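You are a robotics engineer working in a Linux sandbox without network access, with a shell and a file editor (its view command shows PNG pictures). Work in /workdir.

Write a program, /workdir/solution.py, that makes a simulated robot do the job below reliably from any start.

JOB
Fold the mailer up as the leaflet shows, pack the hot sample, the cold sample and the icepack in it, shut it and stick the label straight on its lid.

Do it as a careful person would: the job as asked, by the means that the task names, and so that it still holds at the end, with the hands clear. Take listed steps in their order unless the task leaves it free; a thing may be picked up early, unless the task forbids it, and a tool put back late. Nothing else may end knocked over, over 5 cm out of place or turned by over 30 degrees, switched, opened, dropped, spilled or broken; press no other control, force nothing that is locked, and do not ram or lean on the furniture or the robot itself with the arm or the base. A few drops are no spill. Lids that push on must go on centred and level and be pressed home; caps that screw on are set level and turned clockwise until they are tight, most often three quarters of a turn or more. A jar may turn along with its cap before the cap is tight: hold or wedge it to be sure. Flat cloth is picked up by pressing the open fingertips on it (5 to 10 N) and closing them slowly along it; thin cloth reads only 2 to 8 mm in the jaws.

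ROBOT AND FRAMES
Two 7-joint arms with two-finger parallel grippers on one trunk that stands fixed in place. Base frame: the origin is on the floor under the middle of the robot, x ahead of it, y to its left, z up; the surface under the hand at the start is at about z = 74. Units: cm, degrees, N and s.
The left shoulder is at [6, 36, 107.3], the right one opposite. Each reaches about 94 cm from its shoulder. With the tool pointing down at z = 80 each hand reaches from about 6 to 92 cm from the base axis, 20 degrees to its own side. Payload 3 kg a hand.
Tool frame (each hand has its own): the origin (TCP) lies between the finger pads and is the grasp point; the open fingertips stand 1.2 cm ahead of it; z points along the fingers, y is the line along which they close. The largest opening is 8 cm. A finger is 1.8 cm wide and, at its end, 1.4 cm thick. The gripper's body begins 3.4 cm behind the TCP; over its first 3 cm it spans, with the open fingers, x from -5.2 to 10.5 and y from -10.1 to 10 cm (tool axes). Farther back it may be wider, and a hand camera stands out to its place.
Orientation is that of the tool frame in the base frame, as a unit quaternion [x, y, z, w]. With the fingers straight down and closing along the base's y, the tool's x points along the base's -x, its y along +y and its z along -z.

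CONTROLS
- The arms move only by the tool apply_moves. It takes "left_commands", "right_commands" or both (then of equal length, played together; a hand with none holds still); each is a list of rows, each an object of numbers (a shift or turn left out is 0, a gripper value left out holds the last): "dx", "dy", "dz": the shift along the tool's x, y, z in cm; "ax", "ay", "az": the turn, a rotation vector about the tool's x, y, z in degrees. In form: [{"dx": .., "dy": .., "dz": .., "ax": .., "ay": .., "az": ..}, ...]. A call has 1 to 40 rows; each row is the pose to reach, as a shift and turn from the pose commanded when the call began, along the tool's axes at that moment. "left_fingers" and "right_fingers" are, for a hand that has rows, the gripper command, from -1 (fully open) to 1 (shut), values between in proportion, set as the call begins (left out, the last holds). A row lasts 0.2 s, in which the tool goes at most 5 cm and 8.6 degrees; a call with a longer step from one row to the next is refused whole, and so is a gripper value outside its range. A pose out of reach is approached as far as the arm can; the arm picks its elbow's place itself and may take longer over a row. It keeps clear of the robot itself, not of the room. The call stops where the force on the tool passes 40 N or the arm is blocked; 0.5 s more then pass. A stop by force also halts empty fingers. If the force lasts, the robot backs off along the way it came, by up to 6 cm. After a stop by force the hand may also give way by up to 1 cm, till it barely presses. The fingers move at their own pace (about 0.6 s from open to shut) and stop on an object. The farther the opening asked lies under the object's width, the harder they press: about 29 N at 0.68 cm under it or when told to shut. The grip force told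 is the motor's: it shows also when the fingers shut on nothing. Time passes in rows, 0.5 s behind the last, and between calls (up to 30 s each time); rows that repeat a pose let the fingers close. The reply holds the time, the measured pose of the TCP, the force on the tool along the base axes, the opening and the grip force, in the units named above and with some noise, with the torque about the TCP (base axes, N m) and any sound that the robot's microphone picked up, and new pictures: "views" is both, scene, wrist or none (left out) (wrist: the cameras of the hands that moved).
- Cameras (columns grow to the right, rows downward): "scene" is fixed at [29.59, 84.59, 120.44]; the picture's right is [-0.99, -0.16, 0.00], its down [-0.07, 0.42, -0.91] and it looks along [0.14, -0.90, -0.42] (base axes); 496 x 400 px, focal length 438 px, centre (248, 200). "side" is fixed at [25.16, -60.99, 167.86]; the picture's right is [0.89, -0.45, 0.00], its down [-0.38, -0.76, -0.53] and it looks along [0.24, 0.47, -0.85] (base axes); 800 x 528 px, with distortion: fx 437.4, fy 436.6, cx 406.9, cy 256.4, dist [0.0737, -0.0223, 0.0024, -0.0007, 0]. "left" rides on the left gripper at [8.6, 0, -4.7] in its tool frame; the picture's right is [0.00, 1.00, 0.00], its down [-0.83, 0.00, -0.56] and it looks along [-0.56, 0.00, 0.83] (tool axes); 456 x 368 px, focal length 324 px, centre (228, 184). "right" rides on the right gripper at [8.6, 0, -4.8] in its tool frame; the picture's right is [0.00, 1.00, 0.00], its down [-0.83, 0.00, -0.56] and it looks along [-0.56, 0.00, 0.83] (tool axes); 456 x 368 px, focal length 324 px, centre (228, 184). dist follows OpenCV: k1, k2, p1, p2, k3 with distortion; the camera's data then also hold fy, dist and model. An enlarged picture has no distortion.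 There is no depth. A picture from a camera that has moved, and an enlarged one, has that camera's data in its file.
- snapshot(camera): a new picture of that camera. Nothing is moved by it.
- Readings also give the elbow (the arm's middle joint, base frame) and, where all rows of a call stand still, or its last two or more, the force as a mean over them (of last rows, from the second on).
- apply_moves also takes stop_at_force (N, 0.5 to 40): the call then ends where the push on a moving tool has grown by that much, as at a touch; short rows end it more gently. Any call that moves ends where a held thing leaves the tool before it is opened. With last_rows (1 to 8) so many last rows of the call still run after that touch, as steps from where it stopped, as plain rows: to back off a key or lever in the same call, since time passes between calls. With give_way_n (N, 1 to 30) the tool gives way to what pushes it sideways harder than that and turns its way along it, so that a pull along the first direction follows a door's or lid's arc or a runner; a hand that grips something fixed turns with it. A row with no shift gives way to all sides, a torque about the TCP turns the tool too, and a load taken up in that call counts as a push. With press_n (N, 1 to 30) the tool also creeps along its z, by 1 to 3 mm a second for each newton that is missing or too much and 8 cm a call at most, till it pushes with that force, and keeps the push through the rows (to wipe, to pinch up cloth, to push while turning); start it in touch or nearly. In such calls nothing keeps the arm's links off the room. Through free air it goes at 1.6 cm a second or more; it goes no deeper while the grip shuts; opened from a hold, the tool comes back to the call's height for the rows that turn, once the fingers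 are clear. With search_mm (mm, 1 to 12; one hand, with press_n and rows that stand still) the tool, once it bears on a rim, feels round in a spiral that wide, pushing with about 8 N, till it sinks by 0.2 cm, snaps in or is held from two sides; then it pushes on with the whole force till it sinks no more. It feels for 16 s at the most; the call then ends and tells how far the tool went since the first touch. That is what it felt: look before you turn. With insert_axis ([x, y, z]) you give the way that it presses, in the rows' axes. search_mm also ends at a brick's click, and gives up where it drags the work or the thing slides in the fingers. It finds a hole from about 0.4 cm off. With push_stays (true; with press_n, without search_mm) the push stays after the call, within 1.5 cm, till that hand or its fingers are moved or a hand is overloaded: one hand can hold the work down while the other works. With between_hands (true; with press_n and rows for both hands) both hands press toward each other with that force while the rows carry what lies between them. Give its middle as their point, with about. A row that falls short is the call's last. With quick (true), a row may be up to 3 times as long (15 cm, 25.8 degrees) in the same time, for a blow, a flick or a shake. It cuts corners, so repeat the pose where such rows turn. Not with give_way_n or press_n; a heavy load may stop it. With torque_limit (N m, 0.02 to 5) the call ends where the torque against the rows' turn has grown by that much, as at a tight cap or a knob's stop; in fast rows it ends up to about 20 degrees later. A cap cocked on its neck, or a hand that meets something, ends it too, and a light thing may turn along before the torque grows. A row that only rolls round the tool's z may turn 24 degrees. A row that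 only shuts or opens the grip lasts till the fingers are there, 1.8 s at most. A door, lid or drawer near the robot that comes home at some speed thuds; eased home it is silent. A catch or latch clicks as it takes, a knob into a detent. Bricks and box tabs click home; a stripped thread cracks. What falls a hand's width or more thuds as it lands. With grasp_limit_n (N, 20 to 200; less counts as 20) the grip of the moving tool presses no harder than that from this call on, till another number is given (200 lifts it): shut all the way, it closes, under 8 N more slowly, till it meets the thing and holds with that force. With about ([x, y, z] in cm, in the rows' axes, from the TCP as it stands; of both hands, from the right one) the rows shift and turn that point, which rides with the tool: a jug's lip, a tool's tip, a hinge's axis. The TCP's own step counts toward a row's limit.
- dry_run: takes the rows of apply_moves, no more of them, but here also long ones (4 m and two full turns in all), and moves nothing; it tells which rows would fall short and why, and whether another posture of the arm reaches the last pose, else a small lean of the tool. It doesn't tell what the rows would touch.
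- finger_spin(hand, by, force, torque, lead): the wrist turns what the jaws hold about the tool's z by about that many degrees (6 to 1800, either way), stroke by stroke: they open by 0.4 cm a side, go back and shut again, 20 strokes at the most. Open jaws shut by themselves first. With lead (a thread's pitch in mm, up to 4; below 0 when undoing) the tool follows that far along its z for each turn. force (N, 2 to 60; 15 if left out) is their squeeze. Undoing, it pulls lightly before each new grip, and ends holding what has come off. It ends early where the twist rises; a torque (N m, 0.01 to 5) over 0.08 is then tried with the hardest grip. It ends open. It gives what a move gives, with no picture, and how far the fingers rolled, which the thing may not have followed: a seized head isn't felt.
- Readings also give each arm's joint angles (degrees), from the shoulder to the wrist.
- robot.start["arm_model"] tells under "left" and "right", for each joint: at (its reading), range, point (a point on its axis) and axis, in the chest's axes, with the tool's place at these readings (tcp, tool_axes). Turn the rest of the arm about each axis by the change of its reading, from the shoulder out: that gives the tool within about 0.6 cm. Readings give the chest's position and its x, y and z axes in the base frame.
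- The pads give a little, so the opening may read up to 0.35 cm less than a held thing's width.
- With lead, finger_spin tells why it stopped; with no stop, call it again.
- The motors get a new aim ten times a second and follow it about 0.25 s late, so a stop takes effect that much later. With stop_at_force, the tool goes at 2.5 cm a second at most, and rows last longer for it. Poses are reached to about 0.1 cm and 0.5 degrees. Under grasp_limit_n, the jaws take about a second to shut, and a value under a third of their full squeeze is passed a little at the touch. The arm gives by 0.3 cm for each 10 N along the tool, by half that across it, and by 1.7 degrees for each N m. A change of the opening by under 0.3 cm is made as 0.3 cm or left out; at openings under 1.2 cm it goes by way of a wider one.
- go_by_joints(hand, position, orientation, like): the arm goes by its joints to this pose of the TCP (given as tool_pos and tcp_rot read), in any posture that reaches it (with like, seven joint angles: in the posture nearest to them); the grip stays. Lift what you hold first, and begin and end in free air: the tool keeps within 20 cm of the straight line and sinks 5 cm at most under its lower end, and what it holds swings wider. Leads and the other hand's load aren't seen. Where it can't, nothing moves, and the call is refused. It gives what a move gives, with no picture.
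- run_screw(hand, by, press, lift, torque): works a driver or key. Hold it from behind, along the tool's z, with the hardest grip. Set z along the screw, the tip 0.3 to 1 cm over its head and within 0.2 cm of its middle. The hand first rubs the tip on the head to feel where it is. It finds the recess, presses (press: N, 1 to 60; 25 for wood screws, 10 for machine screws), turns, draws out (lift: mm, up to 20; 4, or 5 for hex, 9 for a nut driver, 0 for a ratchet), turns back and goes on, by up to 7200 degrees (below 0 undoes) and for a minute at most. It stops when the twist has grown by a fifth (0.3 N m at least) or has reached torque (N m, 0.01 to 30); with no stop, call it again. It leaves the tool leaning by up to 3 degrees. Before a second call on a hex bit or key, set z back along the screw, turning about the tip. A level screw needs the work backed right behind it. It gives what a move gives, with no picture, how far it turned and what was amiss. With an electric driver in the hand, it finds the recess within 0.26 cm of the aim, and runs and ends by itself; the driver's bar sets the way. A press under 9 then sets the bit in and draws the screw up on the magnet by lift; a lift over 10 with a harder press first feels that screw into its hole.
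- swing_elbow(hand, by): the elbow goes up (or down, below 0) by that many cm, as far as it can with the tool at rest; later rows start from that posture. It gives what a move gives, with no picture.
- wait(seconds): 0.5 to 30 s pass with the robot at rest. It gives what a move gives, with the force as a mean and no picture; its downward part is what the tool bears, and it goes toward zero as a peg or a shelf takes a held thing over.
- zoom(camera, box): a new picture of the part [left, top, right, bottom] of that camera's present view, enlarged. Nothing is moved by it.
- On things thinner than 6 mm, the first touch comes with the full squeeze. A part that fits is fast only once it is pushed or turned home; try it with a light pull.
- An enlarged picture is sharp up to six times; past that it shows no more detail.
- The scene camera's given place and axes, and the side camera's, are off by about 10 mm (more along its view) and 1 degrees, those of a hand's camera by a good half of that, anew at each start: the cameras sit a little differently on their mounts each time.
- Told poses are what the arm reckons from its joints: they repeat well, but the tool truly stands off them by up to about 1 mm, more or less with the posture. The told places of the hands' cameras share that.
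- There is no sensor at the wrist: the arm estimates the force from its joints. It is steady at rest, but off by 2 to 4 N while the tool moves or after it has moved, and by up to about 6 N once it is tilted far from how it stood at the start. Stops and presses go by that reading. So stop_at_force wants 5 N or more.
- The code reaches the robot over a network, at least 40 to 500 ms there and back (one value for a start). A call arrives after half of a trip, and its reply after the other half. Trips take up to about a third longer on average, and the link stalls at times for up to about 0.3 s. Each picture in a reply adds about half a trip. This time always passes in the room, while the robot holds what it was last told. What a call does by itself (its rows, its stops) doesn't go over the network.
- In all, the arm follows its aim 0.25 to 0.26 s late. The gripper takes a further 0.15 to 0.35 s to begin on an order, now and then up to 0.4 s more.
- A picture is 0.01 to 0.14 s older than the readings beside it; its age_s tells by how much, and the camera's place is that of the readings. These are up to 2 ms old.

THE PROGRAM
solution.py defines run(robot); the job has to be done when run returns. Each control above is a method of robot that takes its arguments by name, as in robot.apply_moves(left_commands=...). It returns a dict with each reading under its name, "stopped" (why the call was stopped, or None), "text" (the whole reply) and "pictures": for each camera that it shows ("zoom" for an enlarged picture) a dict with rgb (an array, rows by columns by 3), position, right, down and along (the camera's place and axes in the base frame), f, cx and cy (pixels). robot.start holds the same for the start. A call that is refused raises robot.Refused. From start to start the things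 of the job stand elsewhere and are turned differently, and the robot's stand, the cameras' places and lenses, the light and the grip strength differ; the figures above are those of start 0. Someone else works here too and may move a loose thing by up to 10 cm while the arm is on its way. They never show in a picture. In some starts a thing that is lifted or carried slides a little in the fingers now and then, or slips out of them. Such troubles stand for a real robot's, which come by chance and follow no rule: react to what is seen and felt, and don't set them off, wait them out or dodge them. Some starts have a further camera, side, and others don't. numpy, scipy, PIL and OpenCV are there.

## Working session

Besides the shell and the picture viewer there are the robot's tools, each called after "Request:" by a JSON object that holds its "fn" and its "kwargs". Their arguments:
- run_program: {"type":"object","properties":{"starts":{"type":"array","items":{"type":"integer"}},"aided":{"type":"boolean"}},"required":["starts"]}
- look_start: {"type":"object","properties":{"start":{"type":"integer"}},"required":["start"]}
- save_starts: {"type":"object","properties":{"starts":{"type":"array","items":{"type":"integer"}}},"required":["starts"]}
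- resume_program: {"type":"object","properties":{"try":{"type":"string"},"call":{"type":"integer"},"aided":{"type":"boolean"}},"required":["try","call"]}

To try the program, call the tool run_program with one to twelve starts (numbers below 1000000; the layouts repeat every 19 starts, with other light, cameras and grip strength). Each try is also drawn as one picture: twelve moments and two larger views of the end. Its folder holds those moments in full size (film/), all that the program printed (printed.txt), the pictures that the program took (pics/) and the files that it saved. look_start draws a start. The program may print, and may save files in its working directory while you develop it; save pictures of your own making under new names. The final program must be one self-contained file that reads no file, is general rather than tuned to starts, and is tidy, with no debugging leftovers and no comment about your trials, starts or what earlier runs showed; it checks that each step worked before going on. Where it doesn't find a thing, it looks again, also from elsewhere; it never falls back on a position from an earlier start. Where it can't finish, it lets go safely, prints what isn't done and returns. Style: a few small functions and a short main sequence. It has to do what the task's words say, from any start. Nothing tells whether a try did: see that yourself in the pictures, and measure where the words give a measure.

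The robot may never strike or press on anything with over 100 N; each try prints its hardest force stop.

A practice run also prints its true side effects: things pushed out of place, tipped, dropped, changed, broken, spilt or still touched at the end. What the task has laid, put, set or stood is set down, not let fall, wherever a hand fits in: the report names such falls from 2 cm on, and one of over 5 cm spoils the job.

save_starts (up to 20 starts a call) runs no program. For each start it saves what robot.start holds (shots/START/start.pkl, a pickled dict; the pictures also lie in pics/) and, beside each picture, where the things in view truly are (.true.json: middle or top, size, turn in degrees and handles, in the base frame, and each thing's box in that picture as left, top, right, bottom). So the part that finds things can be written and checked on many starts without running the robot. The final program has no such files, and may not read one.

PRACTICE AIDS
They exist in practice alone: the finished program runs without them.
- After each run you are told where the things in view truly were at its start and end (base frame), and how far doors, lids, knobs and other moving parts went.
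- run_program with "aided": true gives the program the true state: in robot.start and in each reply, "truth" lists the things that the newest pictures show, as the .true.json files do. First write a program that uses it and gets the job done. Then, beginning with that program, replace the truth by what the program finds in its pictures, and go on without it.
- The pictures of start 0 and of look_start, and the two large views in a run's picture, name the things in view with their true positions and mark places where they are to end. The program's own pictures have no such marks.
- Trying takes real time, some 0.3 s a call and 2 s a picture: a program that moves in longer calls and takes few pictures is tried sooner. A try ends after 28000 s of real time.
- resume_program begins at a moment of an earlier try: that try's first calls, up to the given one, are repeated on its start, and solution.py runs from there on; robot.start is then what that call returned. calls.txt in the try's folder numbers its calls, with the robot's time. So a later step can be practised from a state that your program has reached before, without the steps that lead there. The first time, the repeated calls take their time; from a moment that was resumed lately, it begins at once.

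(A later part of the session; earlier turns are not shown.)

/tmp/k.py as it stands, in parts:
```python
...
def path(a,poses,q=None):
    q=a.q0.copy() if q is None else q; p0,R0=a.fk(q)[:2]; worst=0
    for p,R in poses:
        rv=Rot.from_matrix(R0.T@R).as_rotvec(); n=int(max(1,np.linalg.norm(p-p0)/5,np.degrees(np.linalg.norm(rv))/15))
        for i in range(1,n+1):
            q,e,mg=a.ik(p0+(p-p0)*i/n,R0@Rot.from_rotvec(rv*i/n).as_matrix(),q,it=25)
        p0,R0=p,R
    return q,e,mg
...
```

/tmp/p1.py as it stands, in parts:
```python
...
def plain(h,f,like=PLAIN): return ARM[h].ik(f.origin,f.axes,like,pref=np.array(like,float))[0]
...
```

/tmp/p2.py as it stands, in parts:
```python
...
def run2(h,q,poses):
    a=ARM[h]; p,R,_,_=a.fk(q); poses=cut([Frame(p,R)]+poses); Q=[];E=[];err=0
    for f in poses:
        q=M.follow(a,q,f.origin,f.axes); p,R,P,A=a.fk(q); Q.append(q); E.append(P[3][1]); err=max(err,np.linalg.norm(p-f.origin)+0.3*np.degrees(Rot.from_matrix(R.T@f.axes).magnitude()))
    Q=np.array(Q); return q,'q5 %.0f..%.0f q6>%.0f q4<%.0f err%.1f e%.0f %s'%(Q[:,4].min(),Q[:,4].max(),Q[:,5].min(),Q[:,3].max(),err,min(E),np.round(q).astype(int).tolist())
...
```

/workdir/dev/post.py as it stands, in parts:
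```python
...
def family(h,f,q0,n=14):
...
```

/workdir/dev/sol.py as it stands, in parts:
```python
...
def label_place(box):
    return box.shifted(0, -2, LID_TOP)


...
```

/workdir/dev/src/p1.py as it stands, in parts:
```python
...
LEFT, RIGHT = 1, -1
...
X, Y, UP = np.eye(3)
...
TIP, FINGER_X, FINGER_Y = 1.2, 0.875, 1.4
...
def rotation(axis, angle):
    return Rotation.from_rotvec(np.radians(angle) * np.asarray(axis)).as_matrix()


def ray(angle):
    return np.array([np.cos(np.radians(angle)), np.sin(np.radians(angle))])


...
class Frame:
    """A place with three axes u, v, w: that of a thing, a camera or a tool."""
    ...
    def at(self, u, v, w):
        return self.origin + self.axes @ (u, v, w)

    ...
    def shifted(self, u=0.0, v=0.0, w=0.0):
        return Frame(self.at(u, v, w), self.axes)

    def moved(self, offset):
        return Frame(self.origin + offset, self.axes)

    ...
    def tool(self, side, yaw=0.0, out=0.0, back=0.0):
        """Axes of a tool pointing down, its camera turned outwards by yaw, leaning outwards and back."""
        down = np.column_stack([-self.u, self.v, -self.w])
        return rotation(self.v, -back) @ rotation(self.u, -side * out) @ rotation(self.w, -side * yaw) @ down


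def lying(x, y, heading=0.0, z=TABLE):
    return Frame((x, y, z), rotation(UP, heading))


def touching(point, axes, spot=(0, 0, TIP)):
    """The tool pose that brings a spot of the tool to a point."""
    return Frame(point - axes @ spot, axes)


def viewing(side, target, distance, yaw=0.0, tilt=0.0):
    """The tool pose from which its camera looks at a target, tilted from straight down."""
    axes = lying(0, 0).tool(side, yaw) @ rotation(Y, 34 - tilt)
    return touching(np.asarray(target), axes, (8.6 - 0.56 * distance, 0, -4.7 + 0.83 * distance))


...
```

View /tmp/a.jpg

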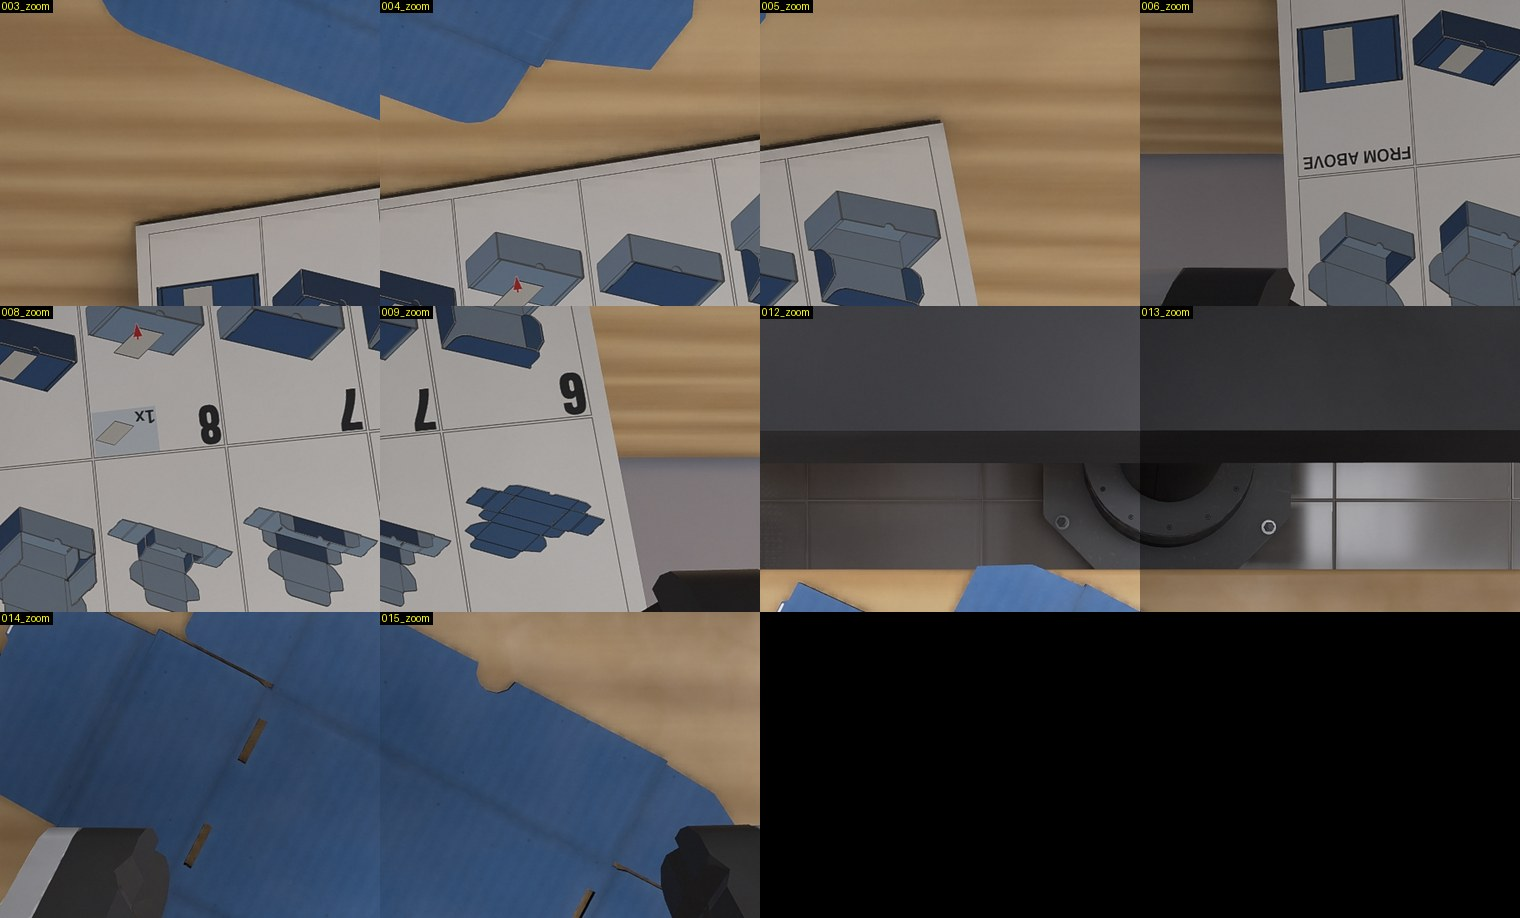

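```bash
cd /workdir; cat > /tmp/p3.py <<'E'
import sys; sys.path.insert(0,'/tmp'); from p2 import *
LB=[(47,-46,24),(57,-38,-20),(47,-47,16),(58,-32,-20),(46,-32,-10),(59,-44,-31),(63,-39,2),(57,-33,-13),(53,-36,7),(48,-36,-2),(55,-34,-8),(60,-37,-20),(59,-52,25),(63,-41,-8),(53,-44,-16),(54,-32,-25),(46,-41,-25),(53,-40,9),(63,-36,-23),(46,-52,30),(50,-43,14)]
def ax(label,lean): return label.tool(RIGHT,90,0,lean)@rotation(Y,SK)
def lower_pad(label,u,h,width,lean): return touching(label.at(u,0,h),ax(label,lean),(0,width/2,TIP-1.5))
def label_end(label,free,angle,width=0.0,lean=42.0):
    c,s=ray(angle); return lower_pad(label,-5+free-free*c,free*s,width,lean)
if __name__=='__main__':
 for SK in (0,-10):
  for k in (0,2,12,19,20):
    x,y,hd=LB[k]; l=lying(x,y,hd,81.5); u=label_end(l,3.3,-10,4.4)
    print(SK,k)
    for q in family('right',u,[20,0,0,160,110,40,-170])[::2]:
        q0=q; q,t1=run2('right',q,[label_end(l,3.3,48),label_end(l,16,48)])
        print('   ',q0.round(),ARM['right'].fk(q0)[2][3].round(),t1)
E
python3 /tmp/p3.py
```

```text
0 0
    [  74.   78.  -76.  163.  138.   93. -207.] [ 22.  -8. 112.] q5 122..138 q6>93 q4<165 err0.0 e-8 [81, 82, -97, 162, 122, 96, -195]
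0 2
    [  76.   74.  -75.  164.  141.   84. -203.] [ 21.  -8. 114.] q5 122..141 q6>84 q4<166 err0.0 e-8 [84, 78, -96, 163, 122, 86, -190]
0 12
    [  53.   75.  -76.  139.  129.   87. -207.] [ 31. -16. 114.] q5 118..129 q6>87 q4<140 err0.0 e-16 [59, 72, -90, 137, 118, 88, -197]
0 19
    [  17.   16.  -49.  152.  100.   48. -209.] [ 21. -38. 136.] q5 100..139 q6>48 q4<160 err0.5 e-38 [62, 99, -96, 158, 127, 121, -201]
0 20
    [  80.   61.  -75.  160.  140.   68. -203.] [ 19.  -9. 120.] q5 120..140 q6>65 q4<162 err0.0 e-9 [92, 61, -96, 158, 120, 65, -189]
-10 0
    [  17.   12.  -42.  154.  100.   45. -209.] [ 20. -37. 137.] q5 52..100 q6>-1 q4<161 err4.8 e-60 [50, -28, -71, 160, 53, 14, -191]
-10 2
    [  62.   55.  -79.  159.  122.   82. -209.] [ 26. -16. 124.] q5 114..125 q6>82 q4<162 err0.0 e-16 [76, 70, -99, 159, 114, 94, -196]
-10 12
    [  -6.   24.  -20.  131.   90.   45. -209.] [ 26. -41. 133.] q5 63..90 q6>25 q4<135 err2.2 e-52 [-67, 14, 46, 133, 63, 31, -196]
-10 19
    [ -26.   13.  -10.  149.   80.   45. -209.] [ 19. -44. 136.] q5 43..80 q6>19 q4<155 err2.6 e-56 [-136, 22, 104, 154, 45, 29, -196]
-10 20
    [  72.   60.  -77.  159.  130.   79. -206.] [ 22. -12. 122.] q5 114..130 q6>78 q4<160 err0.0 e-12 [85, 60, -98, 157, 114, 78, -192]
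```

```bash
cd /workdir; cat > /tmp/p4.py <<'E'
import sys; sys.path.insert(0,'/tmp'); from p2 import *
from p3 import LB
def ax(label,lean): return label.tool(sd,90,0,lean)@rotation(Y,SK*lean)
def lower_pad(label,u,h,width,lean): return touching(label.at(u,0,h),ax(label,lean),(0,-sd*width/2,TIP-1.5))
def label_end(label,free,angle,width=0.0,lean=42.0):
    c,s=ray(angle); return lower_pad(label,-5+free-free*c,free*s,width,lean)
for SK in map(float,sys.argv[1:]):
  for k,(x,y,hd) in enumerate(LB):
    if k in (1,3,5,7,11,18): continue
    l=lying(x,y,hd,81.5); w=l.at(-20,0,0); rel=hd-np.degrees(np.arctan2(w[1]+36,w[0]-6)); sd=LEFT if rel>3 else RIGHT
    u=label_end(l,3.3,-10,4.4)
    q=plain('right',viewing(RIGHT,(53,-41,81.5),36,0,5))
    top=Frame(l.at(-3,0,10),l.tool(sd,60,-20,15))
    q,t=run2('right',q,[top,u.shifted(w=-5).moved(4*UP),u.shifted(w=-4),u]); 
    q,t1=run2('right',q,[label_end(l,3.3,48),label_end(l,16,48)])
    box=lying(46,-6); L=label_place(box)
    q,t2=run2('right',q,[Frame(l.at(3,0,18),l.tool(sd,60,-20,15)),Frame(box.at(6,-16,24),box.tool(RIGHT))])
    q,t3=run2('right',q,[Frame(box.at(4,-8,24),box.tool(RIGHT,yaw)) for yaw in range(50,151+50*sd,50)][:4 if sd>0 else 1]+[Frame(box.at(0,-2,24),box.tool(RIGHT,170+80*sd,-15,20)),label_end(L,10,52,lean=45).moved(6*UP),label_end(L,10,52,lean=45),label_end(L,4.5,37,lean=45)])
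    q,t4=run2('right',q,[lower_pad(L,-4.35,2,4.2,-3),lower_pad(L,-4.35,0,4.2,-6)])
    print(k,'%.0f'%rel,t,'|',t1.split('[')[0][-12:],'|',t2.split('[')[0],'|',t3.split('[')[0],'|',t4[-48:])
E
python3 /tmp/p4.py 0.25
```

```text
0 63 q5 -1..98 q6>37 q4<161 err0.0 e-40 [5, 11, -29, 154, 98, 43, -53] | err0.0 e-40  | q5 0..77 q6>33 q4<156 err0.0 e-40  | q5 -141..0 q6>14 q4<149 err0.0 e-34  | 47 err0.0 e-35 [-14, 30, 45, 136, -37, 33, -209]
2 53 q5 -1..107 q6>31 q4<163 err0.0 e-40 [8, 10, -31, 155, 107, 41, -53] | err0.0 e-40  | q5 0..84 q6>27 q4<157 err0.0 e-40  | q5 -141..0 q6>14 q4<149 err0.0 e-34  | 47 err0.0 e-35 [-14, 30, 45, 137, -37, 33, -209]
4 -30 q5 -130..-1 q6>24 q4<169 err0.0 e-36 [7, 5, 4, 160, -130, 32, 61] | err0.0 e-36  | q5 -107..0 q6>20 q4<160 err0.0 e-36  | q5 -99..0 q6>36 q4<147 err0.0 e-34  | <146 err0.0 e-33 [-4, 25, 36, 139, -23, 27, -40]
6 8 q5 -1..135 q6>17 q4<140 err0.0 e-37 [7, 23, -9, 131, 135, 22, -47] | err0.0 e-35  | q5 0..109 q6>12 q4<138 err0.0 e-37  | q5 -141..0 q6>14 q4<149 err0.0 e-34  | 47 err0.0 e-35 [-14, 30, 45, 136, -37, 33, -209]
8 12 q5 -1..140 q6>17 q4<157 err0.0 e-37 [13, 12, -13, 149, 140, 28, -57] | err0.0 e-36  | q5 0..118 q6>14 q4<149 err0.0 e-37  | q5 -141..0 q6>14 q4<149 err0.0 e-34  | 47 err0.0 e-35 [-14, 30, 45, 137, -37, 33, -209]
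9 -4 q5 -152..-1 q6>16 q4<165 err0.0 e-37 [11, 7, -9, 156, -152, 27, 69] | err0.0 e-37  | q5 -129..-0 q6>13 q4<157 err0.0 e-37  | q5 -98..0 q6>36 q4<147 err0.0 e-34  | <146 err0.0 e-32 [-2, 24, 34, 139, -21, 26, -41]
10 -17 q5 -135..-1 q6>21 q4<154 err0.0 e-36 [11, 15, -7, 144, -135, 25, 59] | err0.0 e-36  | q5 -110..-0 q6>16 q4<145 err0.0 e-36  | q5 -98..-0 q6>36 q4<147 err0.0 e-34  | <145 err0.0 e-32 [-1, 24, 33, 139, -20, 26, -42]
12 60 q5 -1..87 q6>44 q4<137 err0.0 e-42 [-12, 24, -14, 131, 87, 44, -40] | err0.0 e-42  | q5 0..74 q6>42 q4<138 err0.0 e-40  | q5 -141..0 q6>14 q4<149 err0.0 e-34  | 47 err0.0 e-35 [-14, 30, 45, 136, -37, 33, -209]
13 -5 q5 -144..-1 q6>12 q4<140 err0.0 e-36 [7, 24, -12, 128, -144, 15, 61] | err0.0 e-35  | q5 -114..-1 q6>5 q4<138 err0.0 e-35  | q5 -98..-0 q6>37 q4<147 err0.0 e-35  | 4<145 err0.0 e-31 [4, 23, 29, 139, -15, 26, -45]
14 -11 q5 -143..-1 q6>19 q4<156 err0.0 e-38 [5, 13, -12, 146, -143, 24, 64] | err0.0 e-38  | q5 -118..-1 q6>14 q4<147 err0.0 e-38  | q5 -98..-0 q6>36 q4<147 err0.0 e-34  | 4<145 err0.0 e-32 [0, 24, 32, 139, -19, 26, -42]
15 -48 q5 -105..-1 q6>33 q4<154 err0.0 e-36 [17, 14, -5, 146, -105, 33, 50] | err0.0 e-35  | q5 -86..-0 q6>31 q4<147 err0.0 e-35  | q5 -98..0 q6>36 q4<147 err0.0 e-34  | <145 err0.0 e-32 [-2, 24, 33, 139, -20, 26, -41]
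16 -34 q5 -126..-1 q6>28 q4<169 err0.0 e-37 [2, 6, -3, 159, -126, 32, 61] | err0.0 e-37  | q5 -103..-0 q6>23 q4<160 err0.0 e-37  | q5 -98..0 q6>36 q4<147 err0.0 e-34  | <146 err0.0 e-32 [-4, 25, 35, 139, -22, 27, -40]
17 24 q5 -1..129 q6>22 q4<157 err0.0 e-38 [10, 13, -17, 149, 129, 31, -53] | err0.0 e-37  | q5 0..106 q6>19 q4<148 err0.0 e-38  | q5 -141..0 q6>14 q4<149 err0.0 e-34  | 47 err0.0 e-35 [-14, 30, 45, 136, -37, 33, -209]
19 79 q5 -1..82 q6>48 q4<153 err0.0 e-42 [-7, 15, -29, 148, 82, 50, -52] | err0.0 e-42  | q5 0..65 q6>44 q4<151 err0.0 e-40  | q5 -141..0 q6>14 q4<149 err0.0 e-34  | 47 err0.0 e-35 [-14, 30, 45, 136, -37, 33, -209]
20 40 q5 -1..117 q6>27 q4<161 err0.0 e-39 [9, 11, -24, 153, 117, 36, -53] | err0.0 e-38  | q5 -0..95 q6>24 q4<153 err0.0 e-39  | q5 -141..0 q6>14 q4<149 err0.0 e-34  | 47 err0.0 e-35 [-14, 30, 45, 136, -37, 33, -209]
```

```bash
cd /workdir; grep -rhoE "(left|right) hand out of reach[^']*" runs/*/log.txt runs/*/printed.txt 2>/dev/null | sed -E 's/[0-9]+\.[0-9]/#/g' | cut -c1-250 | sort | uniq -c | sort -rn | head -14; grep -rhoE "stopped \([^']{0,140}" runs/*/log.txt runs/*/printed.txt | sed -E 's/[0-9]+/#/g' | sort | uniq -c | sort -rn | head -8
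```

```text
     14 right hand out of reach, approached as far as the arm can: row 1 (row 1: the arm would meet the other arm; short by # cm and # degrees)
      8 left hand out of reach, approached as far as the arm can: row 1 (row 1: the arm would meet the other arm; short by # cm and # degrees)
      4 right hand out of reach, approached as far as the arm can: row 3 (row 3: the arm would meet the other arm; short by # cm and # degrees)
      4 left hand out of reach, approached as far as the arm can: row 3 (row 3: the arm is stretched; short by # cm and # degrees)
      2 right hand out of reach, approached as far as the arm can: row 6 (row 6: the arm would meet the robot
      2 right hand out of reach, approached as far as the arm can: row 3 (row 3: joint 4 at its end (1 is at the shoulder); short by # cm and # degrees)
      2 right hand out of reach, approached as far as the arm can: row 2 (row 2: the arm would meet the other arm; short by # cm and # degrees)
      1 right hand out of reach, approached as far as the arm can: row 8 (row 8: the arm would meet the other arm; short by # cm and # degrees)
      1 right hand out of reach, approached as far as the arm can: row 7 (row 7: the arm would meet the other arm; short by # cm and # degrees)
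      1 right hand out of reach, approached as far as the arm can: row 3 (row 3: the arm can
      1 right hand out of reach, approached as far as the arm can: row 13 (row 13: the arm would meet the other arm; short by # cm and # degrees)
      1 right hand out of reach, approached as far as the arm can: row 12 (row 12: joint 6 at its end (1 is at the shoulder); short by # cm and # degrees)
      1 left hand out of reach, approached as far as the arm can: row 5 (row 5: joint 6 at its end (1 is at the shoulder); short by # cm and # degrees)
      1 left hand out of reach, approached as far as the arm can: row 5 (row 5: joint 1, 6 at its end (1 is at the shoulder); short by # cm and # degrees)
      4 stopped (right hand): the arm was blocked (forearm on something outside); the commanded pose is now the measured one
      3 stopped (right hand): the arm was blocked; the commanded pose is now the measured one
      2 stopped (right hand): the arm was blocked (forearm on something outside); the commanded pose is now 
```

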